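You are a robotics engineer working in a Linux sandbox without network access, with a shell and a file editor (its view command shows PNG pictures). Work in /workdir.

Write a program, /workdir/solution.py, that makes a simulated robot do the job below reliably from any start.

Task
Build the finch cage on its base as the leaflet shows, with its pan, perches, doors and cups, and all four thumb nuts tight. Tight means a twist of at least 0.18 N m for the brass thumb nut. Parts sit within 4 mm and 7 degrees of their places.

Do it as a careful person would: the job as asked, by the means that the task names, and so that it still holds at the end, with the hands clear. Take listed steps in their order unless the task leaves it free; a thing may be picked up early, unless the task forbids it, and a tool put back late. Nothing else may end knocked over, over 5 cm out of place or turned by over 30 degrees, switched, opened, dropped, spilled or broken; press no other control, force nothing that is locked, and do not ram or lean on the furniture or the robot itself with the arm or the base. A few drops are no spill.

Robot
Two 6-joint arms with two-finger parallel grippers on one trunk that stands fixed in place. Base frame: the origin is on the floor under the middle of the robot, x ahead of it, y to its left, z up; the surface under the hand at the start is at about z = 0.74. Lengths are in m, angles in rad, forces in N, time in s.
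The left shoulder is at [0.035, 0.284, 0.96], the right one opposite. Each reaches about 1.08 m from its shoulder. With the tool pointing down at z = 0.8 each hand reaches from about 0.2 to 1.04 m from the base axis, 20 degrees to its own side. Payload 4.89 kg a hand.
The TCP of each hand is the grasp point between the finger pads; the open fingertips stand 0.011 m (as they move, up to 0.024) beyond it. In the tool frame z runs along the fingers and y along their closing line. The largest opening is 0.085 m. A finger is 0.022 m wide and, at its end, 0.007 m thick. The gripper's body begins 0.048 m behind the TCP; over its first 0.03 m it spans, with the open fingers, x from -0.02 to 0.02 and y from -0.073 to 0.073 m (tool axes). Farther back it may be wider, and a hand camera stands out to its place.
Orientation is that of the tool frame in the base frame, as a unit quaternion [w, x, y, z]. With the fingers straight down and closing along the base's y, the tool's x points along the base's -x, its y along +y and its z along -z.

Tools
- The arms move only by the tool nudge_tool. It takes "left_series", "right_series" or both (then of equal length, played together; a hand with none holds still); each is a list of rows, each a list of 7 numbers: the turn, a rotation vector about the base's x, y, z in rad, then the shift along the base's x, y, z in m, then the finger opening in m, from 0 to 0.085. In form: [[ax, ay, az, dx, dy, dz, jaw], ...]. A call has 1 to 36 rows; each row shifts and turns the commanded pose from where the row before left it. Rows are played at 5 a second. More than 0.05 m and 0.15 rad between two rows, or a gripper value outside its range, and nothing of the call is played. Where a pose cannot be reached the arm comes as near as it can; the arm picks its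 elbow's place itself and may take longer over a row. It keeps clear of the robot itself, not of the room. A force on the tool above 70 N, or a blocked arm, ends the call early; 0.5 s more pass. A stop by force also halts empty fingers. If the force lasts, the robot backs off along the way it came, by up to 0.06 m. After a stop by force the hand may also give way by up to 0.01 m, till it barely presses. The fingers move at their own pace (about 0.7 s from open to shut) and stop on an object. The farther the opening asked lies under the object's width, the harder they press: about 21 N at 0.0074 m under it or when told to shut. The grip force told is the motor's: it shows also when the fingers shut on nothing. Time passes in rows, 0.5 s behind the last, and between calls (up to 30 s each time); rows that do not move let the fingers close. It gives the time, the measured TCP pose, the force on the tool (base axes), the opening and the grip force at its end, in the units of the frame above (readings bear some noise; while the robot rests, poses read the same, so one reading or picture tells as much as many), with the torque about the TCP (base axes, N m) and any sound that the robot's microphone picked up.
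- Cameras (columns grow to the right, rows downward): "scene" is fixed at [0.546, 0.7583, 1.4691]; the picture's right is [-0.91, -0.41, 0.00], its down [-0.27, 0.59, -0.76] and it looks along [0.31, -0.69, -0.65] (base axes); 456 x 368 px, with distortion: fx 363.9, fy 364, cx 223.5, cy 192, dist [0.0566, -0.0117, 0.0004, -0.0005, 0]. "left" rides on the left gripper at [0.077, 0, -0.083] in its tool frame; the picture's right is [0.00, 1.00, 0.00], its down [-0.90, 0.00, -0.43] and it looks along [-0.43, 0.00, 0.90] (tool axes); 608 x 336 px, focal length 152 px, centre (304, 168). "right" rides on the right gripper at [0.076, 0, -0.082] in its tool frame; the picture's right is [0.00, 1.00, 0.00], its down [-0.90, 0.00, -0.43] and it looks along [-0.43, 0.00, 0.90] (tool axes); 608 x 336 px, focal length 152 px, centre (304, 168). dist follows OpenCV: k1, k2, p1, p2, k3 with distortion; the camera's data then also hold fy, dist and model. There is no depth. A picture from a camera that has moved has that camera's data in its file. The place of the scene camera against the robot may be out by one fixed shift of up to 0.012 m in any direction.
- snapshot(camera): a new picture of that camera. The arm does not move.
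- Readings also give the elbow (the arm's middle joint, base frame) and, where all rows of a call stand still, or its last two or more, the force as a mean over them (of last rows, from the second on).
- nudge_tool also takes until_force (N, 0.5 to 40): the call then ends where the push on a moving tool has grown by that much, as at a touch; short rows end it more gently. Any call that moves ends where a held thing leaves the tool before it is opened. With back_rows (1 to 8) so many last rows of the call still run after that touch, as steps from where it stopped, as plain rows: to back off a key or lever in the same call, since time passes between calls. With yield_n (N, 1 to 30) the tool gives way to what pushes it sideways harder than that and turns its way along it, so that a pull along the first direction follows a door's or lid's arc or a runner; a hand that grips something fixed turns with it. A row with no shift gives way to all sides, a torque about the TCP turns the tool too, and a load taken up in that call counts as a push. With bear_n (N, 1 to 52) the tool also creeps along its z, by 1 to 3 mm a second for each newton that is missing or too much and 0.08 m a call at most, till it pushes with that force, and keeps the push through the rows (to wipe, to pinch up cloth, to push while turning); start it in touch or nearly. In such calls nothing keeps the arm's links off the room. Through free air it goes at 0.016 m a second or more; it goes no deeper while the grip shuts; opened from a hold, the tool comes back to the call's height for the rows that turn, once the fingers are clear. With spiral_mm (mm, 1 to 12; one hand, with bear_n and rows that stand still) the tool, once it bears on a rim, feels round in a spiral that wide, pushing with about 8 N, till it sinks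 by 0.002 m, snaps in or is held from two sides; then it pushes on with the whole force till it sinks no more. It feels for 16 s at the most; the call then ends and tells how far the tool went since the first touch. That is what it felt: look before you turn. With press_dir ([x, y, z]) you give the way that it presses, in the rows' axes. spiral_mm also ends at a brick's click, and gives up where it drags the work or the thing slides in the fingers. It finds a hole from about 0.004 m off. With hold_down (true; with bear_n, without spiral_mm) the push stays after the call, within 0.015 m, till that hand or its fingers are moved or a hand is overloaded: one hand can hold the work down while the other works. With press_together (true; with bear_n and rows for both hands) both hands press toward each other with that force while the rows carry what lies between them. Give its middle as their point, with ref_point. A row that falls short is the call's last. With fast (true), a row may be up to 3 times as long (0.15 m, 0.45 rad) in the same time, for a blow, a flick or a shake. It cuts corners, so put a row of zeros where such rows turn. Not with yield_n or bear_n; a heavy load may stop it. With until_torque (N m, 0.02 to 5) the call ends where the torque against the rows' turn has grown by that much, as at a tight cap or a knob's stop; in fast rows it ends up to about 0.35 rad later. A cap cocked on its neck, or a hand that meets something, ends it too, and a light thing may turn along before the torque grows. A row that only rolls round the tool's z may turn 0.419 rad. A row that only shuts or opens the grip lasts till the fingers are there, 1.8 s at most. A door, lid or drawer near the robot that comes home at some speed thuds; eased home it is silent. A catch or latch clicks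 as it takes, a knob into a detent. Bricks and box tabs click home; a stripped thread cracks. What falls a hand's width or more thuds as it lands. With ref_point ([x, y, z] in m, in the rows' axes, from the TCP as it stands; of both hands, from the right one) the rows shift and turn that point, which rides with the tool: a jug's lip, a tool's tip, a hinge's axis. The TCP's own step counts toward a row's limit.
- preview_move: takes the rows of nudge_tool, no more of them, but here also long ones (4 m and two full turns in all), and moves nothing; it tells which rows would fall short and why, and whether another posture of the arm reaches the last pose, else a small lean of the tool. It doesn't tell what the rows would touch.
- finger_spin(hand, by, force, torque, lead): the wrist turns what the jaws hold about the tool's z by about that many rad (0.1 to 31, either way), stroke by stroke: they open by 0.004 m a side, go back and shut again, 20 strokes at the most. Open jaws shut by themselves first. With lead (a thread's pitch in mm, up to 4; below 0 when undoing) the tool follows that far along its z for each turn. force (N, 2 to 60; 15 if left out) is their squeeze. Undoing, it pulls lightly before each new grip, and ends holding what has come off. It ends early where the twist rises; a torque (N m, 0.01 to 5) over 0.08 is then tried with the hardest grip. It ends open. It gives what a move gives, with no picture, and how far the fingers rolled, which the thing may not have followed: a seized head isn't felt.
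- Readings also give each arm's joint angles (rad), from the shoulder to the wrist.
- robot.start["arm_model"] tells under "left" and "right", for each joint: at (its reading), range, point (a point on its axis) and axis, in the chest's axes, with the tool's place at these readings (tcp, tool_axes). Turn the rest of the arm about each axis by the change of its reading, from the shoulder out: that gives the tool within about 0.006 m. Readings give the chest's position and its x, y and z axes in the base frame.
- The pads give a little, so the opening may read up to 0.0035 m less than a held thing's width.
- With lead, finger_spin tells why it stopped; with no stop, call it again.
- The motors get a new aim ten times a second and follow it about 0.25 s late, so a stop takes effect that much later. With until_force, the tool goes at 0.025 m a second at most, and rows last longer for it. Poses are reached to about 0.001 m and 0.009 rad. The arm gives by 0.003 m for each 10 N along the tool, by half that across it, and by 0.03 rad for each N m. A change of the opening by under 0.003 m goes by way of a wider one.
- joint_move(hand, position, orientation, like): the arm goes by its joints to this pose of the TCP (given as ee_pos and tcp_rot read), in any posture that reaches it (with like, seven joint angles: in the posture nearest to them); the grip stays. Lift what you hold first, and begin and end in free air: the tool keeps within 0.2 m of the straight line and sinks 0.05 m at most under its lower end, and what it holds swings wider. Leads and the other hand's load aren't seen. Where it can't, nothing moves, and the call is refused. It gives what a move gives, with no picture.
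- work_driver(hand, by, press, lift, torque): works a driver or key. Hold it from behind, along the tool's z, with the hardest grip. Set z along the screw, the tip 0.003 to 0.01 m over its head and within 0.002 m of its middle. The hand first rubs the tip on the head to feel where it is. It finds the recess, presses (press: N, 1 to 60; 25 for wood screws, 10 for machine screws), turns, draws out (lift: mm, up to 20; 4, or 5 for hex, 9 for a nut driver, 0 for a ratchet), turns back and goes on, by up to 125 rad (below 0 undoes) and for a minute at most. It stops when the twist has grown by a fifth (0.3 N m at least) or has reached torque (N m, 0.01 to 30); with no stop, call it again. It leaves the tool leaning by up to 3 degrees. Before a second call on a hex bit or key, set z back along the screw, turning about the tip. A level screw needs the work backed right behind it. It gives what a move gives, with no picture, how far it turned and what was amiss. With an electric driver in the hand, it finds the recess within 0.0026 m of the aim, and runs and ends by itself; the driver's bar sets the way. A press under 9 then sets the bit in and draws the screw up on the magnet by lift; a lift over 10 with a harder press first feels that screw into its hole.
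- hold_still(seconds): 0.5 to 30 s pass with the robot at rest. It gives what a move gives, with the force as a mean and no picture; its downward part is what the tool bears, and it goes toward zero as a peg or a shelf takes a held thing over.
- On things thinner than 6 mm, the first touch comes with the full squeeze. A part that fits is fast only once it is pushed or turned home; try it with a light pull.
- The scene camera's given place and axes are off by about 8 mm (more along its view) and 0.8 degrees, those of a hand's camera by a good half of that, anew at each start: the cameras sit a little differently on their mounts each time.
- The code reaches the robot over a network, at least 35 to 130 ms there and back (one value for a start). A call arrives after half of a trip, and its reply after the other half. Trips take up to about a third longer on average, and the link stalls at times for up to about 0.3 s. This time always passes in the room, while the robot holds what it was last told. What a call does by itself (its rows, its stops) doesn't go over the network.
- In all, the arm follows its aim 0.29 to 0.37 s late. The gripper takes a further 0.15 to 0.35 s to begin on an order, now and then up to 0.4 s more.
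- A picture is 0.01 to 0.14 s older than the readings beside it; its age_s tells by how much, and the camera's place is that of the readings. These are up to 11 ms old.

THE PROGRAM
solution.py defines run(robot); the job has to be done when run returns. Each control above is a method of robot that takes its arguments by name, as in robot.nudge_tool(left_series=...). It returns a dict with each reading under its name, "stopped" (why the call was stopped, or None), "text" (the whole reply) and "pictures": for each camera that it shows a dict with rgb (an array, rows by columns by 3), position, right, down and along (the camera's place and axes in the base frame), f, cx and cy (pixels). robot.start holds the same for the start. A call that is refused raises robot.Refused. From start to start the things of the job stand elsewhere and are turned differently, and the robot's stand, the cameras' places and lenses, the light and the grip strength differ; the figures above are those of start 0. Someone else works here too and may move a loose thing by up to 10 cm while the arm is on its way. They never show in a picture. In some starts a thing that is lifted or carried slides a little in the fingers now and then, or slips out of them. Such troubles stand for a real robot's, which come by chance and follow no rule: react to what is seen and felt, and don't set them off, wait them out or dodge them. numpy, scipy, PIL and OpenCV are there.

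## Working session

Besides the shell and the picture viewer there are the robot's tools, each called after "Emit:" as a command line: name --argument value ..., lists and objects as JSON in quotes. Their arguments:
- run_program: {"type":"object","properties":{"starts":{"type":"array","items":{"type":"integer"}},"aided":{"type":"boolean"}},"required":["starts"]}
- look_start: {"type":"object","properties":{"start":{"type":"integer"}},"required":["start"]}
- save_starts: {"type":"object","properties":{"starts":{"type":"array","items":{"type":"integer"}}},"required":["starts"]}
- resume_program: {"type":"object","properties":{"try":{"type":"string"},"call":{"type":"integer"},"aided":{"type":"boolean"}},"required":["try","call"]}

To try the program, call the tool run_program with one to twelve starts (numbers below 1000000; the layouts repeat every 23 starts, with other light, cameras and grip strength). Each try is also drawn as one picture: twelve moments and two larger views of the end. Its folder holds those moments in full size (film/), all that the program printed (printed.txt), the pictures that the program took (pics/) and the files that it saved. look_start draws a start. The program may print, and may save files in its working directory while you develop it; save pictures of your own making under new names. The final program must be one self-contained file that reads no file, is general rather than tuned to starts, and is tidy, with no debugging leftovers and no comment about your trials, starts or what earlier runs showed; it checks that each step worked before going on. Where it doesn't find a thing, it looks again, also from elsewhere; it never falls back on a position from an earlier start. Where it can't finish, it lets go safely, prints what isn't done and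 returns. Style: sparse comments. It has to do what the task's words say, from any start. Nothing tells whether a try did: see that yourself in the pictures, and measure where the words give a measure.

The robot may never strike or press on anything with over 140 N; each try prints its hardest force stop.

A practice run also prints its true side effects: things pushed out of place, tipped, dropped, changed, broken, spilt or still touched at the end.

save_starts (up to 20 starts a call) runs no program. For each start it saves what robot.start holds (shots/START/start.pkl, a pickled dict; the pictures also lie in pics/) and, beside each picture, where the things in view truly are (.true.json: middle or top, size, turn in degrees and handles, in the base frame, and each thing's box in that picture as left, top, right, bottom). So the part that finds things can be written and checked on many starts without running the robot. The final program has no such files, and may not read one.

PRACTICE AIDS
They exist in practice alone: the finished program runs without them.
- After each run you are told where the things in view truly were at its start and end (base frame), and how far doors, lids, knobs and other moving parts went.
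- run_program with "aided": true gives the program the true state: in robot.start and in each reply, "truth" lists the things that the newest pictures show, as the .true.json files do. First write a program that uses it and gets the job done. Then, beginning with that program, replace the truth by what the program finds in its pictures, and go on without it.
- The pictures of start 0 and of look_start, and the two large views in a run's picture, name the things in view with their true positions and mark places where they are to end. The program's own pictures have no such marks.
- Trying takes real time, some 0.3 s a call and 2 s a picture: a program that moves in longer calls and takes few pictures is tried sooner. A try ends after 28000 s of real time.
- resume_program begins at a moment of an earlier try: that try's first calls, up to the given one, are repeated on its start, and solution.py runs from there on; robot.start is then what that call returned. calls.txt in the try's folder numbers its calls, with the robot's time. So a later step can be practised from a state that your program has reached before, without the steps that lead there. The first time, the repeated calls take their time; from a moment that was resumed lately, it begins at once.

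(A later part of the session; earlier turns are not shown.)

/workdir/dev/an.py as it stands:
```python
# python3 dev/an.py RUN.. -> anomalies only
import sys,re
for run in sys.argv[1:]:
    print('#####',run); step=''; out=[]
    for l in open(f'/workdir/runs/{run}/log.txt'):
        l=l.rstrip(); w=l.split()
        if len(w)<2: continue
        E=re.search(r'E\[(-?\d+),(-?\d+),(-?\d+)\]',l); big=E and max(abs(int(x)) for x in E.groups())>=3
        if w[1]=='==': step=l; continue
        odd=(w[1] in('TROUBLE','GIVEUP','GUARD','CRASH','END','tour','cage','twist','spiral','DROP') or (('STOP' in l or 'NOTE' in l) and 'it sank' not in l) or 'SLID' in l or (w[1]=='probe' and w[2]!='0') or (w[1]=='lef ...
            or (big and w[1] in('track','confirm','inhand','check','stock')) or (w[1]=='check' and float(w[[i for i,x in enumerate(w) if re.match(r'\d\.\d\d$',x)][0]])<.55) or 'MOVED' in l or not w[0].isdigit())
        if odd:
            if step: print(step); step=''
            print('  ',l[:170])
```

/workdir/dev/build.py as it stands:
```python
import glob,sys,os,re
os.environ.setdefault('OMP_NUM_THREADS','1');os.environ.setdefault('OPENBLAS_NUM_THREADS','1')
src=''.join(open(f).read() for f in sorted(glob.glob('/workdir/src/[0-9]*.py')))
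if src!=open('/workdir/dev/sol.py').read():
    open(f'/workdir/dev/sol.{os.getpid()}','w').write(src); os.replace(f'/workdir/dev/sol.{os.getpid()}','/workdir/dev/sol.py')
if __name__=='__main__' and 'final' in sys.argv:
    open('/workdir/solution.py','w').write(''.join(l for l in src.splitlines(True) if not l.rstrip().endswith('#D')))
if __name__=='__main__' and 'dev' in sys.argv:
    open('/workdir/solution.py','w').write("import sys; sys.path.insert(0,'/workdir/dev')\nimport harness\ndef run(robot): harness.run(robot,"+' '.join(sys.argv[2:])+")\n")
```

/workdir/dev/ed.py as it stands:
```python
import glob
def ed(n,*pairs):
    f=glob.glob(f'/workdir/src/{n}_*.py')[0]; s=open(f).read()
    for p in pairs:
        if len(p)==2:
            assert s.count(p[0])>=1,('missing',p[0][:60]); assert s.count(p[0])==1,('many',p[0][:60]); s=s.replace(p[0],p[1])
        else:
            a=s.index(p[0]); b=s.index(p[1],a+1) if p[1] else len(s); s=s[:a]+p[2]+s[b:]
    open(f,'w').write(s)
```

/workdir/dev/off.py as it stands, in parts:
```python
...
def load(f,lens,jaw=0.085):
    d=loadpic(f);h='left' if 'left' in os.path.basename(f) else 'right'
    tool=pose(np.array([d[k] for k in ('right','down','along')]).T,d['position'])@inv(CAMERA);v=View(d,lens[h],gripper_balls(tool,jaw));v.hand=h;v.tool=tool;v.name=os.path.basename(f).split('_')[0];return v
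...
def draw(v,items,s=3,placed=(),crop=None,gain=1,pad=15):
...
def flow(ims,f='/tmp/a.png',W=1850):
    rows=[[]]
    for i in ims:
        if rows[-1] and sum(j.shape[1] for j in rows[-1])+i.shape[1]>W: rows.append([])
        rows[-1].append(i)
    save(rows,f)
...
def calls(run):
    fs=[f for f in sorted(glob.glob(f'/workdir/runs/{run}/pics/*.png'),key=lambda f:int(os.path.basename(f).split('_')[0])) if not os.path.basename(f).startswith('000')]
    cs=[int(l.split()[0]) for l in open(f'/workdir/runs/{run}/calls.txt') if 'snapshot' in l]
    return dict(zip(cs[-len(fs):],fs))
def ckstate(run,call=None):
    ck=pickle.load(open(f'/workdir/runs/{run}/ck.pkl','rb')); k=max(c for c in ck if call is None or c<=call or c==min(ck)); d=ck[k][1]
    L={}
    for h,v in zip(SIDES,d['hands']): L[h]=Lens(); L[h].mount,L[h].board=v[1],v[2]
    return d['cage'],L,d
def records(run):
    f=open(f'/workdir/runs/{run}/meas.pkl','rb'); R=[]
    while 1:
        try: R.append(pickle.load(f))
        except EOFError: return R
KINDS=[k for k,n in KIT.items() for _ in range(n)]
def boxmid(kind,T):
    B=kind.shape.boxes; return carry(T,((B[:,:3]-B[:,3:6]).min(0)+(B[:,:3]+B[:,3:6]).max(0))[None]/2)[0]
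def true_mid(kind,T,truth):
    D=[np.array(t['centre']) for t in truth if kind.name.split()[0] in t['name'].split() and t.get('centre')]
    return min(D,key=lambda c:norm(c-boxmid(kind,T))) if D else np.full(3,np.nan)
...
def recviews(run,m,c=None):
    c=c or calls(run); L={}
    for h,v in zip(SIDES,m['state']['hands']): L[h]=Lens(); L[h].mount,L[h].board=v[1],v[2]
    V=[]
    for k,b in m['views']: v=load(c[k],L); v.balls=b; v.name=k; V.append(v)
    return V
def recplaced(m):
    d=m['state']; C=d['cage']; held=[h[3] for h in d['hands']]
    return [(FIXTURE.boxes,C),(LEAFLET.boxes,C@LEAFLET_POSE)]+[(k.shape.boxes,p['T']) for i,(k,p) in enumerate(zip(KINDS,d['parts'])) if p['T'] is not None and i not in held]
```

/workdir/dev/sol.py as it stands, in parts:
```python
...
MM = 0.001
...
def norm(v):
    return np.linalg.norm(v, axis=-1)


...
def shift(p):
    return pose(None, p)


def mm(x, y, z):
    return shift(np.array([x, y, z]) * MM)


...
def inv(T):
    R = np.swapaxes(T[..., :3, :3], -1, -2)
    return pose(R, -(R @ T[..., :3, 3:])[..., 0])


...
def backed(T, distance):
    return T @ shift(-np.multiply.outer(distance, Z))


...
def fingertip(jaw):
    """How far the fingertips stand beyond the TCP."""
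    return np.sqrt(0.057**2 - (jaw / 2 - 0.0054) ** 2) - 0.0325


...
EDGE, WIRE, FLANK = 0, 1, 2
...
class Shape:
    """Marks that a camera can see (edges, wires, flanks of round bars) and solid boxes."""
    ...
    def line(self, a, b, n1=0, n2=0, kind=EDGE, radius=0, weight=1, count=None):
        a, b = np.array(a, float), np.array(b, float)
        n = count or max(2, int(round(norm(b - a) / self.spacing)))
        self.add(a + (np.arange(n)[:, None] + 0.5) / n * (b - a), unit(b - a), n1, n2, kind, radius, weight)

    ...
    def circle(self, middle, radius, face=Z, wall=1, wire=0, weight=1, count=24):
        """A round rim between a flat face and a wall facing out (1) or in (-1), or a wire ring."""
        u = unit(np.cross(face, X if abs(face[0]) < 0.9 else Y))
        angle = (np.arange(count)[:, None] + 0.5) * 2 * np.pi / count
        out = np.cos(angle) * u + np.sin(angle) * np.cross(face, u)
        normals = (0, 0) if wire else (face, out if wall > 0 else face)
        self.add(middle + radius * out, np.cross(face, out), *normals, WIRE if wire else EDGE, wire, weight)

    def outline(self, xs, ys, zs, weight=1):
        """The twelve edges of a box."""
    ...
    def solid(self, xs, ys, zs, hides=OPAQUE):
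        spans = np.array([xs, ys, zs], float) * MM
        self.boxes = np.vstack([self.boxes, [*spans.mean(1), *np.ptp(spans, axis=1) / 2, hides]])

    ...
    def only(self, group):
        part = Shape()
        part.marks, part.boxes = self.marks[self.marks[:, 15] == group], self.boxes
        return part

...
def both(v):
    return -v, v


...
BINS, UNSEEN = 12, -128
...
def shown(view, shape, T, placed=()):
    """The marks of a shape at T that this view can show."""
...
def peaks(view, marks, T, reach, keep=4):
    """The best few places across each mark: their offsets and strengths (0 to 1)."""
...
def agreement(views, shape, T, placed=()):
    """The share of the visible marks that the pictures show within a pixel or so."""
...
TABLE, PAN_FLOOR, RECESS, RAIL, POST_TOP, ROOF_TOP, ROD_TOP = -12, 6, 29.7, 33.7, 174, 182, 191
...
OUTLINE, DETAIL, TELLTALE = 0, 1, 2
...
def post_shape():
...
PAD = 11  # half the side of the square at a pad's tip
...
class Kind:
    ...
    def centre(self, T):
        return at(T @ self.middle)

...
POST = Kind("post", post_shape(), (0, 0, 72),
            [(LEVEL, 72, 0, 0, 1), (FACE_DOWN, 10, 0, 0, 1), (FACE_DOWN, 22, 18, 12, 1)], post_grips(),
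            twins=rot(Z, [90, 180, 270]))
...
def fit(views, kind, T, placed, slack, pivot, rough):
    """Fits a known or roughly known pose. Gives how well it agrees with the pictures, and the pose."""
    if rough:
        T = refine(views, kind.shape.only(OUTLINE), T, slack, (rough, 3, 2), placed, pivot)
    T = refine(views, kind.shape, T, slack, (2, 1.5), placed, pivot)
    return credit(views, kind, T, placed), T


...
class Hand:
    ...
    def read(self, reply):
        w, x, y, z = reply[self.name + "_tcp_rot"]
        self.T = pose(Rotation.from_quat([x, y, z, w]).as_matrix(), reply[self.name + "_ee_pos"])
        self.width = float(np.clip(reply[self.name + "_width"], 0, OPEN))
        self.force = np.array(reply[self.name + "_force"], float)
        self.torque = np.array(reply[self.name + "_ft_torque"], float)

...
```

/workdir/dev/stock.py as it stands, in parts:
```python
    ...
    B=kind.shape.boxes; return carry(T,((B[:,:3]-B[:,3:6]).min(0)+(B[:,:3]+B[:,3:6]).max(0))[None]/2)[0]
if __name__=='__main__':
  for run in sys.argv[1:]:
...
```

```bash
cd /workdir/dev; sed -i "s/'tight','twist','spiral')/'twist','spiral','DROP')/" an.py; python3 an.py 023_start34 023_start25 | grep -v stock | cut -c1-150
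```

```text
##### 023_start34
   52 cage [859.9 0.5 751.2] [0.2 -0.4 1.6] 0.83
137 == front right post 283s cpu51 21:37
   151 inhand 2 0.56 [1.9 0.1 -2.0 0.4 -0.7 0.1] SLID 0.74 [1.9 0.1 -2.0 0.4 -0.7 0.1] [-67,-100,284]t1E[-1,0,-1]
202 == left end 410s cpu56 21:41
   216 inhand 2 0.57 [1.3 0.0 2.2 -0.1 0.2 0.1] SLID 0.70 [1.3 0.0 2.2 -0.1 0.2 0.1] [-2,100,271]t1E[0,0,-2]
287 == left door 592s cpu70 21:46
   297 DROP door 10 26
   299 TROUBLE the door slipped out of the fingers
299 == left door 619s cpu73 21:47
   337 check left door 0.53 [-0.1 0.2 0.4] [0.3 0.3 -0.6] [-70,45,70]t0E[0,1,-1]
391 == rear left thumb nut 815s cpu90 21:53
   401 DROP nut 10 21
   402   mv 844s l 12  [24.2 151.7 228.7] e [0.2 -1.7 -0.0] 0.39 F [-0.8 0.2 -0.6] w38.1  NOTE heard: thud
   403 TROUBLE the thumb nut slipped out of the fingers
403 == rear left thumb nut 845s cpu93 21:54
   422 inhand 2 0.59 [-0.7 0.0 -0.6 -0.0 0.1 0.0] SLID 0.67 [-0.7 0.0 -0.6 -0.0 0.1 0.0] [-184,2,130]t94
   431 inhand 1 0.40 [1.8 0.0 1.5 0.0 0.4 -0.0] SLID 0.73 [1.8 0.0 1.5 0.0 0.4 -0.0] [65,-102,222]t1
512 == front left thumb nut 1076s cpu110 22:03
   528 spiral [0.9 -0.2 -1.6]
566 == blue cup 1195s cpu114 22:08
   590 END 1252s cpu116 mem301 missing []
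##### 023_start25
   52 cage [859.9 -50.3 750.8] [0.5 -0.0 1.1] 0.77
118 == rear left post 218s cpu55 21:34
   128 DROP post 19 39
   129   mv 251s l 21  [41.6 167.0 334.5] e [-0.6 -0.6 0.7] 0.30 F [0.1 0.2 -0.5] w31.2  NOTE heard: thud
   130 TROUBLE the post slipped out of the fingers
130 == rear left post 253s cpu56 21:35
   144 TROUBLE the fingers did not get hold of the post
144 == rear left post 283s cpu62 21:36
   152   mv 304s r 11 uf4 [10.9 188.5 28.6] e [0.9 -0.2 0.9] 0.17 F [-0.7 1.1 2.3] w34.2  NOTE the right forearm leant on something, up to 14 N
   158 inhand 2 0.61 [-0.5 -0.0 0.2 0.0 -0.5 0.0]  0.63 [1.1 -0.1 1.5 -0.1 -1.0 0.2] [66,-99,285]t1E[0,2,-3]
166 == rear left post 336s cpu66 21:38
   176 DROP post 23 45
   177   mv 369s l 25  [31.2 213.8 335.0] e [-0.7 -0.3 0.1] 0.22 F [0.0 0.0 -0.3] w32.3  NOTE heard: thud
   178 TROUBLE the post slipped out of the fingers
178 == rear left post 370s cpu67 21:39
   188 track post 0.71[61,254,16]t91E[-2,-1,4]
   190 confirm 0.71 True 0.14[61,254,16]t91E[-2,-1,4]
   190 TROUBLE the post is no longer where it was
190 == rear left post 400s cpu71 21:39
   194 track post 0.67[61,255,16]t91E[-1,-1,5]
   196 confirm 0.67 False 0.51[62,255,16]t91E[-1,0,5]
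   199 MOVED in hand [-0.6 0.7 17.8] down is [0.7 -0.0 0.7]
   203 inhand 2 0.63 [0.1 -0.0 0.1 0.0 -0.1 0.0]  0.69 [-0.0 -0.0 1.8 -0.0 1.7 0.0] [-185,1,130]t80E[-2,0,4]
   205 inhand 3 0.62 [0.0 -0.0 -0.1 0.0 -0.3 0.0]  0.72 [5.7 -0.1 3.3 0.2 -1.0 -0.4] [-185,1,130]t79E[-2,-1,4]
   214 inhand 2 0.44 [2.7 -0.0 4.5 0.2 3.0 -0.4] SLID 0.58 [2.7 -0.0 4.5 0.2 3.0 -0.4] [72,99,284]t3E[2,0,-1]
   219 inhand 2 0.50 [-0.5 0.0 -0.3 0.0 -0.2 0.0]  0.60 [2.3 -0.1 8.3 0.1 6.1 0.4] [58,100,269]t3E[-6,0,0]
   221 probe 1 -1.20 [63,100,264]t0E[-6,0,0]
   224 inhand 2 0.46 [-3.4 0.0 -1.7 0.0 -0.2 -0.0] SLID 0.59 [-3.4 0.0 -1.7 0.0 -0.2 -0.0] [60,100,267]t0E[-9,0,-1]
   227 probe 2 2.90 [65,99,260]t0E[-9,0,-1]
   230 inhand 2 0.40 [-4.2 0.0 -2.2 -0.0 0.7 -0.0] SLID 0.64 [-4.2 0.0 -2.2 -0.0 0.7 -0.0] [64,99,268]t1E[-9,0,-1]
   232 probe 3 3.23 [65,99,260]t0E[-9,0,-1]
   235 inhand 2 0.49 [-3.5 0.0 -1.9 -0.0 -0.2 -0.0] SLID 0.66 [-3.5 0.0 -1.9 -0.0 -0.2 -0.0] [65,100,268]t1E[-9,0,-1]
   238 probe 4 2.96 [66,100,260]t0E[-9,0,-1]
   241 inhand 2 0.50 [-4.3 0.0 -1.8 -0.0 0.2 -0.1] SLID 0.64 [-4.3 0.0 -1.8 -0.0 0.2 -0.1] [65,100,267]t0E[-9,0,-2]
   243 probe 5 3.79 [67,100,259]t0E[-10,0,-2]
   246 inhand 2 0.47 [-3.3 0.0 -2.6 -0.0 0.1 -0.1] SLID 0.61 [-3.3 0.0 -2.6 -0.0 0.1 -0.1] [67,100,269]t0E[-9,0,0]
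   249 probe 6 2.07 [63,99,261]t0E[-9,0,0]
   252 inhand 2 0.42 [-4.1 0.0 -2.6 -0.0 0.8 -0.1] SLID 0.68 [-4.1 0.0 -2.6 -0.0 0.8 -0.1] [63,99,268]t1E[-9,0,-1]
   254 probe 7 2.41 [64,100,261]t0E[-9,0,-1]
   257 inhand 2 0.43 [-4.1 0.0 -3.0 -0.0 1.2 -0.1] SLID 0.70 [-4.1 0.0 -3.0 -0.0 1.2 -0.1] [63,101,269]t1E[-10,0,0]
   259 probe 8 2.66 [67,100,260]t0E[-10,0,-1]
   262 inhand 2 0.48 [-3.1 0.0 -2.2 -0.0 0.0 -0.1] SLID 0.63 [-3.1 0.0 -2.2 -0.0 0.0 -0.1] [67,99,268]t1E[-9,0,-1]
   264 probe 9 2.60 [67,101,260]t0E[-8,0,-1]
   267 inhand 2 0.50 [-3.6 0.0 -2.6 -0.0 0.4 -0.2] SLID 0.62 [-3.6 0.0 -2.6 -0.0 0.4 -0.2] [67,101,269]t1E[-9,0,0]
   269 probe 10 -0.72 [62,100,264]t0E[-9,0,0]
   272 inhand 2 0.50 [-4.6 0.0 -2.2 -0.0 0.8 -0.2] SLID 0.70 [-4.6 0.0 -2.2 -0.0 0.8 -0.2] [62,99,266]t0E[-9,0,-2]
   274 probe 11 0.32 [65,97,263]t0E[-9,-1,-1]
   277 inhand 2 0.44 [-4.3 0.0 -2.3 0.0 1.0 -0.1] SLID 0.66 [-4.3 0.0 -2.3 0.0 1.0 -0.1] [66,97,268]t0E[-10,0,-1]
   280 probe 12 0.26 [66,103,263]t0E[-9,0,-1]
   283 inhand 2 0.43 [-5.9 0.0 -1.1 0.0 1.0 -0.1] SLID 0.66 [-5.9 0.0 -1.1 0.0 1.0 -0.1] [66,103,266]t0E[-10,0,-1]
   285 probe 13 19.21 [68,100,244]t0E[-10,0,-1]
   291 check rear left post 0.69 [1.1 0.9 0.9] [-0.2 0.1 -6.3] [65,100,102]t0E[-12,0,-1]
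376 == left end 734s cpu93 21:51
   386 DROP end 4 12
   387   mv 765s l 6  [-44.3 253.4 299.7] e [0.4 0.0 -0.2] 0.30 F [0.2 0.3 0.1] w14.7  NOTE heard: thud
   388 TROUBLE the end slipped out of the fingers
388 == left end 767s cpu97 21:52
   398 track end 0.62[-52,306,36]t59E[0,2,-3]
   407 inhand 2 0.57 [-0.8 -0.1 -2.7 0.4 0.0 -0.2] SLID 0.65 [-0.8 -0.1 -2.7 0.4 0.0 -0.2] [-1,100,277]t0E[0,-1,-1]
414 == right end 826s cpu105 21:54
   425 MOVED in hand [-1.0 0.2 6.1] down is [0.4 -0.0 0.9]
   428 inhand 2 0.51 [2.2 -0.1 4.7 -0.0 -2.2 -0.3] SLID 0.65 [2.2 -0.1 4.7 -0.0 -2.2 -0.3] [1,-100,268]t2E[0,0,-2]
435 == left perch 873s cpu109 21:55
   445 DROP perch 8 15
   446   mv 898s r 10  [-13.5 -111.6 248.8] e [-0.6 1.1 -0.1] 0.42 F [-0.7 -0.3 -0.7] w21.3  NOTE heard: thud
   447 TROUBLE the perch slipped out of the fingers
447 == left perch 900s cpu111 21:56
   462 MOVED in hand [16.6 0.1 2.1] down is [0.3 -0.0 0.9]
496 == left door 992s cpu120 21:59
   501 track door 0.13[-127,254,20]t92E[12,-10,1]
   517 inhand 3 0.42 [3.2 0.1 -1.0 -4.7 -2.7 0.3] SLID 0.57 [3.2 0.1 -1.0 -4.7 -2.7 0.3] [-187,0,132]t30E[-1,-1,-1]
   526 inhand 2 0.45 [1.1 0.0 1.6 -0.1 -0.2 -0.0] SLID 0.58 [1.1 0.0 1.6 -0.1 -0.2 -0.0] [-124,44,140]t0E[0,0,-2]
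   533 check left door 0.45 [0.3 0.1 0.3] [-1.5 0.1 1.1] [-69,45,71]t0E[1,0,-1]
533 == right door 1083s cpu127 22:01
   538 track door 0.57[-82,444,9]t33E[0,-4,-2]
   540 confirm 0.55 True 0.38[-82,444,9]t33E[0,-4,-2]
   547 inhand 2 0.42 [0.3 -0.0 0.0 0.6 2.9 0.1]  0.50 [0.5 0.1 -4.0 -0.1 -8.9 0.9] [-185,0,130]t51E[-2,-4,1]
   549 inhand 3 0.42 [0.5 0.0 -0.0 0.5 2.9 0.3]  0.55 [0.7 -0.0 -3.9 0.0 -8.8 0.9] [-185,0,131]t51E[-2,-4,1]
   558 inhand 2 0.47 [-0.1 -0.0 0.2 0.0 -0.1 0.0]  0.59 [-2.5 0.0 5.3 -0.4 -6.3 0.1] [-124,-46,143]t0E[-4,0,2]
   560 MOVED in hand [1.7 -0.7 -1.7] down is [0.7 -0.0 0.7]
   564 probe 1 3.48 [-68,-47,125]t1E[-1,0,1]
   567 probe 2 3.58 [-69,-44,125]t0E[-1,0,2]
   571 probe 3 3.38 [-68,-45,125]t1E[-1,0,1]
   573 MOVED in hand [3.4 0.4 0.8] down is [0.7 -0.0 0.7]
   575 inhand 2 0.31 [0.7 0.1 0.6 -0.2 6.7 0.6] SLID 0.52 [0.7 0.1 0.6 -0.2 6.7 0.6] [-125,-45,140]t7E[-2,0,3]
   578 probe 4 2.81 [-69,-47,125]t1E[-2,0,3]
   582 probe 5 2.51 [-67,-46,125]t1E[-1,1,2]
   585 probe 6 2.51 [-68,-48,125]t1E[-2,0,2]
   588 probe 7 2.91 [-68,-44,125]t1E[-1,0,2]
   592 probe 8 4.61 [-69,-47,123]t1E[-1,0,2]
   596 inhand 2 0.32 [1.0 -0.1 2.8 0.5 15.5 -0.2] SLID 0.57 [1.0 -0.1 2.8 0.5 15.5 -0.2] [-124,-46,139]t10E[-1,0,-1]
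   599 MOVED in hand [0.8 -0.2 -2.1] down is [0.9 -0.0 0.5]
   599 probe 9 2.09 [-69,-46,125]t1E[0,0,-1]
   603 probe 10 5.49 [-68,-48,122]t1E[1,0,-1]
   607 probe 11 5.49 [-67,-46,122]t0E[0,0,-1]
   611 probe 12 5.69 [-69,-49,121]t1E[1,0,-1]
   615 probe 13 17.09 [-69,-45,110]t1E[0,0,-1]
   621 check right door 0.47 [0.9 0.1 1.6] [1.0 -0.8 -0.9] [-67,-47,70]t0E[1,-1,0]
621 == roof 1232s cpu133 22:09
   631 DROP roof 4 17
   633 TROUBLE the roof slipped out of the fingers
633 == roof 1264s cpu134 22:10
   648 MOVED in hand [-3.6 0.4 1.4] down is [0.2 0.4 0.9]
691 == rear right thumb nut 1378s cpu144 22:14
   703 inhand 1 0.50 [-0.1 -0.0 -0.1 0.0 2.9 -0.0] SLID 0.64 [-0.1 -0.0 -0.1 0.0 2.9 -0.0] [65,-100,223]t3
722 == front left thumb nut 1445s cpu147 22:18
   738 spiral [-2.7 1.6 -1.8]
756 == front right thumb nut 1527s cpu151 22:22
   763 TROUBLE the thumb nut is no longer where it was
815 == blue cup 1669s cpu161 22:27
   829 inhand 2 0.58 [-0.5 0.0 0.4 0.5 1.9 -0.2]  0.66 [-3.3 -0.3 3.9 4.0 0.5 4.3] [0,-148,139]t2E[0,-1,-3]
   838 END 1718s cpu163 mem400 missing []
```

```bash
cd /workdir/dev; python3 - <<'E'
from off import *
run='023_start25'; c=calls(run); R=records(run); ims=[]
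for m in R:
    if m['call'] in (214,230):
        V=recviews(run,m,c); C=m['state']['cage']; h=m['state']['hands'][['left','right'].index(m['hand'])]
        T=m['T']@h[6]; tr=true_mid(POST,T,m['truth']); print(m['call'],(POST.centre(T)-tr)*1e3)
        ims+=[draw(v,[(POST.shape,T)],s=3,crop='auto',pad=25) for v in V]
C,L,d=ckstate(run,291)
for k in c:
    if 286<=k<=291: ims.append(draw(load(c[k],L,.03),[(POST.shape,C@mm(65,100,RECESS))],s=4,crop='auto',pad=25))
flow(ims)
E
awk '$1>=190 && $1<=222' ../runs/023_start25/log.txt | cut -c1-160
```

```text
214 [-5.19  0.01  0.1 ]
230 [-5.07 -0.08  0.42]
190 confirm 0.71 True 0.14[61,254,16]t91E[-2,-1,4]
190 TROUBLE the post is no longer where it was
190 == rear left post 400s cpu71 21:39
191   mv 403s l 11  [17.5 302.3 88.3] e [-0.6 -0.2 0.2] 0.40 F [-0.2 -0.2 -0.4] w59.6 
193   mv 407s l 15  [2.9 261.0 123.8] e [0.3 0.2 -0.4] 0.33 F [-0.6 0.0 0.1] w59.6 
194 track post 0.67[61,255,16]t91E[-1,-1,5]
194 near 0.65[66,257,9]t90E[4,1,-3] 0.60[184,254,72]t0E[122,-1,61]
194 pick post left 8.35 at[17.0 0.0 15.6] z[-0.7 0.0 0.7] skew0 open34 world z[0.3 -0.6 -0.7] x[-0.3 0.7 -0.7]
195   mv 415s l 17  [22.6 336.4 70.2] e [0.4 -0.3 0.6] 0.19 F [0.0 -0.3 -0.1] w33.4 
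196 confirm 0.67 False 0.51[62,255,16]t91E[-1,0,5]
197   mv 418s l 11 uf4 [37.7 305.9 33.4] e [-0.6 0.0 -0.2] 0.26 F [0.3 0.6 -0.1] w33.4 
198   mv 419s l 1  [37.7 306.1 33.6] e [0.0 0.2 0.2] 0.57 F [-0.2 0.5 0.4] w20.2 
199   mv 424s l 20  [37.8 306.3 194.0] e [0.1 0.2 0.4] 0.15 F [0.1 -0.2 -0.6] w20.2 
199 MOVED in hand [-0.6 0.7 17.8] down is [0.7 -0.0 0.7]
199 meet [-215.6 50.6 135.0] [0.6 -0.6 -0.5] at[7.3 0.0 117.3] z[-0.7 0.0 -0.7] skew0 open34 world z[0.0 0.7 -0.7] x[0.6 -0.6 -0.5]
200   mv 428s l 14  [-216.2 51.5 134.8] e [-0.6 0.9 -0.3] 0.37 F [-0.1 -0.2 -0.1] w20.2 
201   mv 431s r 11  [-148.5 9.1 189.7] e [0.3 1.0 -0.4] 0.24 F [-0.3 0.4 -1.2] w60.4 
203 inhand 2 0.63 [0.1 -0.0 0.1 0.0 -0.1 0.0]  0.69 [-0.0 -0.0 1.8 -0.0 1.7 0.0] [-185,1,130]t80E[-2,0,4]
203 meet [-215.8 51.7 134.7] [0.6 -0.6 -0.5] at[7.3 0.0 117.3] z[-0.7 0.0 -0.7] skew0 open34 world z[0.0 0.7 -0.8] x[0.6 -0.6 -0.5]
204   mv 438s r 21  [-172.5 -73.1 183.5] e [0.1 -0.6 1.4] 0.32 F [-0.1 -0.4 -0.4] w34.4 
205 inhand 3 0.62 [0.0 -0.0 -0.1 0.0 -0.3 0.0]  0.72 [5.7 -0.1 3.3 0.2 -1.0 -0.4] [-185,1,130]t79E[-2,-1,4]
206   mv 441s r 11 uf4 [-170.4 -40.2 144.6] e [0.2 -0.3 -0.3] 0.46 F [0.5 0.0 0.7] w34.4 
207   mv 443s r 1  [-170.4 -40.2 144.7] e [0.0 0.0 0.1] 0.57 F [0.2 0.2 0.6] w20.2 
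208   mv 444s l 1  [-215.9 51.5 134.7] e [0.0 0.0 0.0] 0.00 F [0.2 -0.1 0.2] w31.2 
209   mv 446s l 5  [-246.0 81.1 159.4] e [0.5 -1.1 -0.2] 0.10 F [0.6 -0.8 -0.5] w31.2 
210   mv 450s l 13  [-238.7 430.3 309.6] e [0.7 -0.4 0.6] 0.26 F [-0.4 -0.1 -0.5] w31.2 
210 put rear left post right tool z [0.7 0.0 -0.7] x [0.7 0.0 0.7]
211   mv 454s r 15  [58.2 99.4 331.0] e [0.2 -0.6 0.5] 0.28 F [-0.4 0.1 -0.9] w20.2 
212   mv 461s l 30  [32.4 251.5 351.6] e [-1.3 0.0 -0.3] 0.30 F [0.0 -1.0 -0.7] w60.4 
214 inhand 2 0.44 [2.7 -0.0 4.5 0.2 3.0 -0.4] SLID 0.58 [2.7 -0.0 4.5 0.2 3.0 -0.4] [72,99,284]t3E[2,0,-1]
214 base 0.56 0.73 [1.8 1.6 -0.0]
215   mv 463s r 4 uf3 [53.6 100.2 315.1] e [0.1 0.2 0.6] 0.44 F [0.9 0.4 -0.6] w20.2 
216   mv 465s r 19 uf2.5 [53.5 100.6 310.4] e [-0.0 0.5 18.9] 0.50 F [-0.6 0.6 1.3] w20.2 F!
216 probe 0 0.13 [65,100,263]t0E[2,0,-1]
217   mv 466s r 1  [53.5 100.4 315.2] e [0.0 -0.2 -0.3] 0.11 F [0.5 -1.2 -0.1] w20.2 
219 inhand 2 0.50 [-0.5 0.0 -0.3 0.0 -0.2 0.0]  0.60 [2.3 -0.1 8.3 0.1 6.1 0.4] [58,100,269]t3E[-6,0,0]
219 base 0.56 0.73 [1.9 1.5 -0.0]
220   mv 468s r 1 uf3 [56.7 100.4 312.9] e [-0.3 0.4 0.3] 0.17 F [0.7 0.0 -0.8] w20.2 
221   mv 470s r 18 uf2.5 [57.1 100.2 309.8] e [0.1 0.1 20.2] 0.17 F [1.1 0.5 0.0] w20.2 F!
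221 probe 1 -1.20 [63,100,264]t0E[-6,0,0]
222   mv 470s r 1  [57.0 100.3 313.6] e [-0.1 0.1 0.0] 0.11 F [0.4 0.0 -1.1] w20.2 
```

View /tmp/a.png

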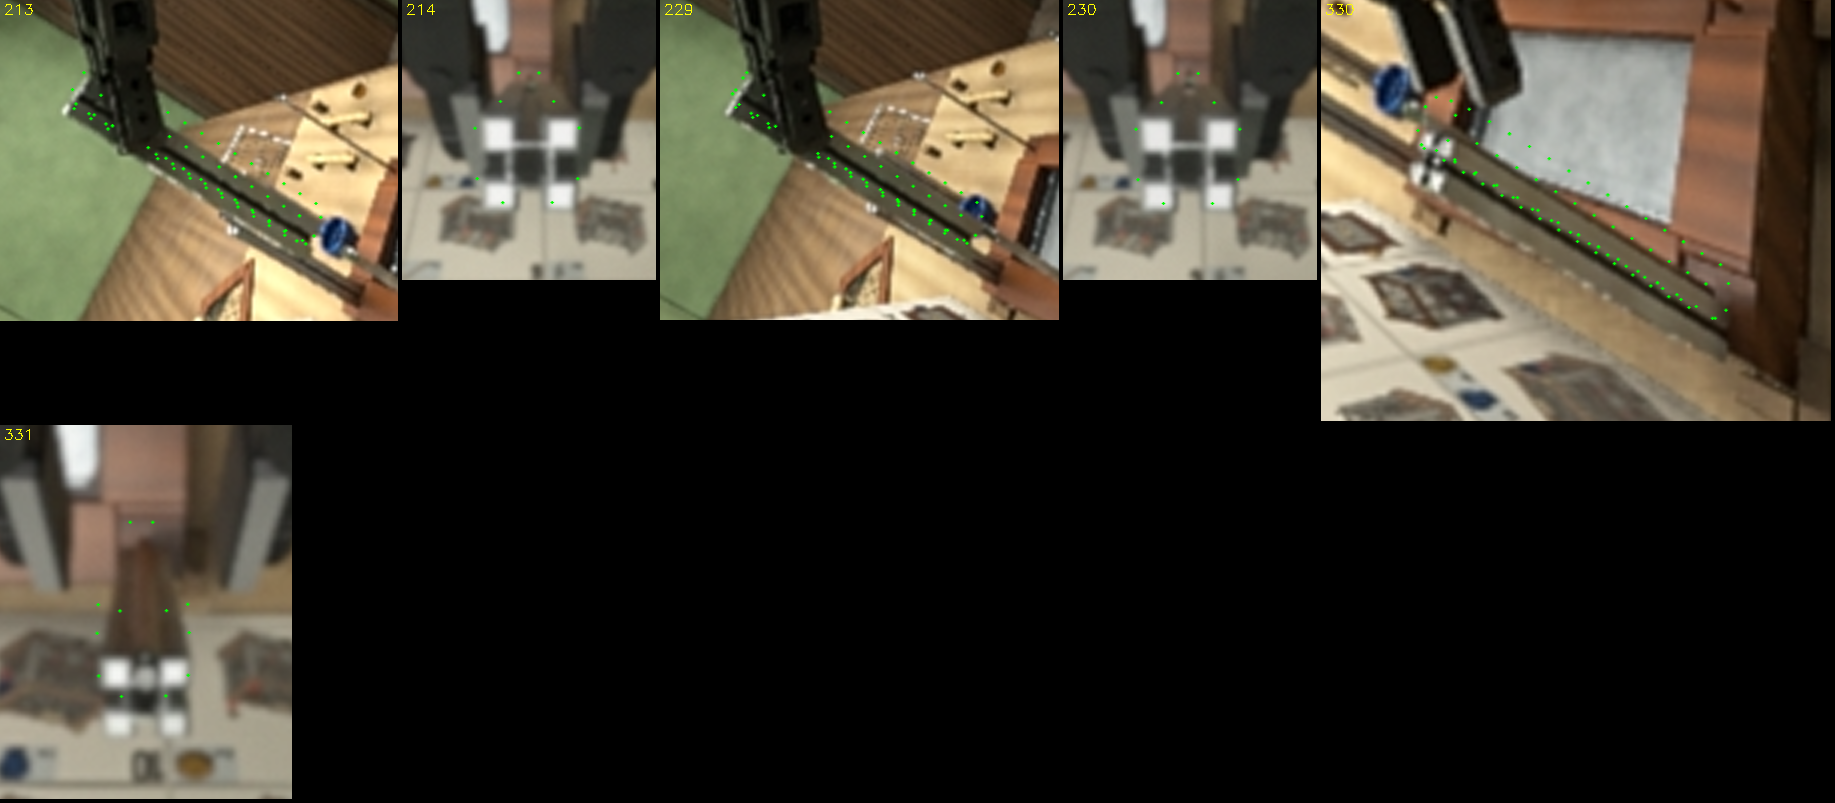

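```bash
cd /workdir/dev; cat > disc.py <<'E'
# discriminability: for in-hand records, best score near truth vs best score of wrong minima
from off import *
def go(word,runs,every=1):
  out=[]
  for run in runs:
    c=calls(run); seen={}
    for m in records(run):
        h=m['state']['hands'][['left','right'].index(m['hand'])]; kind=KINDS[h[3]]
        seen[h[3]]=seen.get(h[3],0)+1
        if word not in kind.name or len(m['views'])<2 or seen[h[3]]>6: continue
        V=recviews(run,m,c); P=recplaced(m); T=m['T']@h[6]; tr=true_mid(kind,T,m['truth'])+[0,0,-.001]
        if not norm(tr-boxmid(kind,T))<.015: continue
        T=shift(tr-boxmid(kind,T))@T; pivot=backed(m['T'],PAD*MM-fingertip(m['width'])); loose=np.array([2,.02,2,.1,3,.1]); F=[]
        for dx,dz in [(0,0),(5,0),(-5,0),(0,5),(0,-5),(7,7),(-7,-7),(7,-7),(-7,7)]:
            s,U=fit(V,kind,pivot@mm(dx,0,dz)@inv(pivot)@T,P,loose,pivot,3); F.append((s,norm(boxmid(kind,U)-tr)))
        good=max([s for s,d in F if d<.0025],default=0); bad=max([s for s,d in F if d>.004],default=0)
        out.append(f"{run[-2:]}:{m['call']} {good:.2f}/{bad:.2f}"+('!' if bad>good-.03 else ''))
  print(word,*out,sep='  ')
if __name__=='__main__':
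  for w in sys.argv[1:]: go(w,['022_start8','022_start10','022_start18','022_start20','023_start25','023_start34','023_start38'])
E
python3 disc.py post
python3 - <<'E'
from ed import ed
ed(30,("""    return uv, normal, np.sqrt(np.maximum(crosswise, np.clip(width[:, None] - 1, 0, 0.5) * flanks))
""","""    response = np.sqrt(np.maximum(crosswise, np.clip(width[:, None] - 1, 0, 0.5) * flanks))
    dark = ((a + b)[..., 0] < 0) & ((c + d)[..., 0] > 0)
    return uv, normal, response * (dark | (marks[:, 12:13] != GROOVE))
"""),("    wire = marks[:, 12:13] == WIRE\n","    wire = np.isin(marks[:, 12:13], (WIRE, GROOVE))\n"),
("layer, flank = np.int32(BINS) * (marks[:, 12] == WIRE), marks","layer, flank = np.int32(BINS) * np.isin(marks[:, 12], (WIRE, GROOVE)), marks"))
ed(20,("EDGE, WIRE, FLANK = 0, 1, 2","EDGE, WIRE, FLANK, GROOVE = 0, 1, 2, 3"),("(edges, wires, flanks of round bars)","(edges, wires, flanks of round bars, dark grooves)"))
ed(40,("def post_shape():","def panel_shape",'''def post_shape():
    s = Shape(10)
    s.outline(both(9.8), both(9.8), (0, 144))
    s.solid(both(10), both(10), (0, 144))
    s.group = TELLTALE
    for out in (X, Y, -X, -Y):
        s.line(9.3 * out + 6 * Z, 9.3 * out + 136 * Z, out, out, kind=GROOVE, radius=2.2)
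    s.group = DETAIL
    for (z, up), (u, v), a, k in itertools.product(((0, -Z), (144, Z)), ((X, Y), (Y, X)), both(1), (*both(3), *both(9.8))):
        s.line(k * u + 3.5 * a * v + z * Z, k * u + 9.5 * a * v + z * Z, up, up)
    return s


'''))
E
python3 disc.py post
```

```text
post  t8:134 0.63/0.61!  t8:156 0.73/0.70!  t8:177 0.64/0.59  t8:198 0.64/0.64!  10:153 0.72/0.71!  10:175 0.73/0.70!  10:196 0.67/0.62  10:217 0.63/0.58  10:223 0.56/0.57!  18:88 0.68/0.65!  18:93 0.68/0.66!  18:98 0.75/0.67  18:103 0.74/0.63  18:126 0.66/0.61  18:147 0.67/0.61  18:169 0.76/0.70  20:88 0.67/0.68!  20:110 0.72/0.66  20:131 0.73/0.65  20:152 0.81/0.75  25:158 0.65/0.62!  25:203 0.75/0.70  25:205 0.71/0.68!  25:214 0.62/0.68!  25:219 0.56/0.69!  25:224 0.66/0.65!  25:230 0.58/0.64!  25:305 0.60/0.56  25:327 0.53/0.52!  34:87 0.67/0.72!  34:108 0.74/0.71  34:130 0.70/0.64  34:151 0.75/0.72  38:188 0.72/0.61  38:195 0.75/0.66  38:216 0.70/0.64  38:237 0.76/0.67
post  t8:134 0.55/0.62!  t8:156 0.55/0.52!  t8:177 0.49/0.43  t8:198 0.44/0.43!  10:153 0.63/0.60  10:175 0.66/0.57  10:196 0.49/0.46!  10:217 0.40/0.42!  10:223 0.61/0.54  18:88 0.62/0.59  18:93 0.60/0.57  18:98 0.66/0.57  18:103 0.65/0.55  18:126 0.62/0.65!  18:147 0.49/0.45  18:169 0.51/0.47  20:88 0.55/0.60!  20:110 0.69/0.60  20:131 0.54/0.49  20:152 0.60/0.55  25:158 0.47/0.45!  25:203 0.72/0.69!  25:205 0.70/0.67!  25:214 0.56/0.60!  25:219 0.57/0.57!  25:224 0.56/0.59!  25:230 0.52/0.59!  25:305 0.44/0.39  25:327 0.37/0.36!  34:87 0.54/0.66!  34:108 0.56/0.53!  34:130 0.51/0.47  34:151 0.57/0.53  38:188 0.64/0.51  38:195 0.68/0.59  38:216 0.52/0.47  38:237 0.56/0.49
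```

```bash
cd /workdir/dev; python3 - <<'E'
s=open('disc.py').read()
s=s.replace("F.append((s,norm(boxmid(kind,U)-tr)))","F.append((s,norm(np.cross(boxmid(kind,U)-tr,U[:3,2])) if kind is POST else norm(boxmid(kind,U)-tr),U))").replace("for s,d in F","for s,d,_ in F")
s=s.replace("        out.append(f","        KEEP[run[-2:],m['call']]=(V,P,F,kind); out.append(f").replace("def go(","KEEP={}\ndef go(")
open('disc.py','w').write(s)
s=open('off.py').read()
s+='''def drawq(v,sh,T,P=(),s=5,pad=12):
    im=cv2.resize(v.rgb[...,::-1],None,fx=s,fy=s,interpolation=cv2.INTER_CUBIC); m=shown(v,sh,T,P)
    if not len(m): return im[:9,:9]
    uv,_,w,st=peaks(v,m,inv(v.T)@T,2); q=(st*np.exp(-.5*(w/.7)**2)).max(1)
    for u,a in zip(uv,q): cv2.circle(im,tuple(((u+.5)*s*4-2).round().astype(int).tolist()),8,(0,255,0) if a>.55 else (0,255,255) if a>.3 else (0,0,255),-1,cv2.LINE_AA,2)
    x0,y0,x1,y1=[int(c*s) for c in [*np.maximum(uv.min(0)-pad,0),*(uv.max(0)+pad)]]; return im[y0:y1,x0:x1][::-1,::-1].copy()
'''
open('off.py','w').write(s)
E
python3 - <<'E'
from disc import *
go('post',['022_start8','022_start10','022_start18','022_start20','023_start25','023_start34','023_start38'])
ims=[]
for k in (('25',230),('34',87),('25',327)):
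    V,P,F,kind=KEEP[k]
    for sel in (lambda d:d<.0025,lambda d:d>.004):
        s,d,U=max([f for f in F if sel(f[1])],key=lambda f:f[0]); print(k,round(s,2),round(d*1e3,1),[round(agreement(V,kind.shape.only(g),U,P),2) for g in range(3)])
        ims+=[drawq(v,kind.shape,U,P,4) for v in V]
flow(ims)
E
```

```text
post  t8:134 0.55/0.62!  t8:156 0.56/0.33  t8:177 0.49/0.36  t8:198 0.45/0.36  10:153 0.63/0.45  10:175 0.71/0.48  10:196 0.49/0.34  10:217 0.40/0.42!  10:223 0.61/0.54  18:88 0.62/0.59  18:93 0.60/0.57  18:98 0.66/0.57  18:103 0.65/0.55  18:126 0.65/0.40  18:147 0.49/0.37  18:169 0.51/0.41  20:88 0.55/0.60!  20:110 0.69/0.44  20:131 0.54/0.36  20:152 0.60/0.42  25:158 0.47/0.43  25:203 0.72/0.64  25:205 0.70/0.62  25:214 0.57/0.60!  25:219 0.58/0.57!  25:224 0.59/0.58!  25:230 0.56/0.59!  25:305 0.44/0.39  25:327 0.37/0.27  34:87 0.54/0.66!  34:108 0.56/0.38  34:130 0.51/0.38  34:151 0.57/0.39  38:188 0.64/0.51  38:195 0.68/0.59  38:216 0.52/0.37  38:237 0.56/0.40
('25', 230) 0.56 1.0 [np.float64(0.65), np.float64(0.51), np.float64(0.43)]
('25', 230) 0.59 8.8 [np.float64(0.61), np.float64(0.64), np.float64(0.5)]
('34', 87) 0.54 0.3 [np.float64(0.63), np.float64(0.53), np.float64(0.38)]
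('34', 87) 0.66 11.2 [np.float64(0.73), np.float64(0.48), np.float64(0.71)]
('25', 327) 0.37 0.7 [np.float64(0.54), np.float64(0.0), np.float64(0.42)]
('25', 327) 0.27 9.0 [np.float64(0.44), np.float64(0.0), np.float64(0.2)]
```

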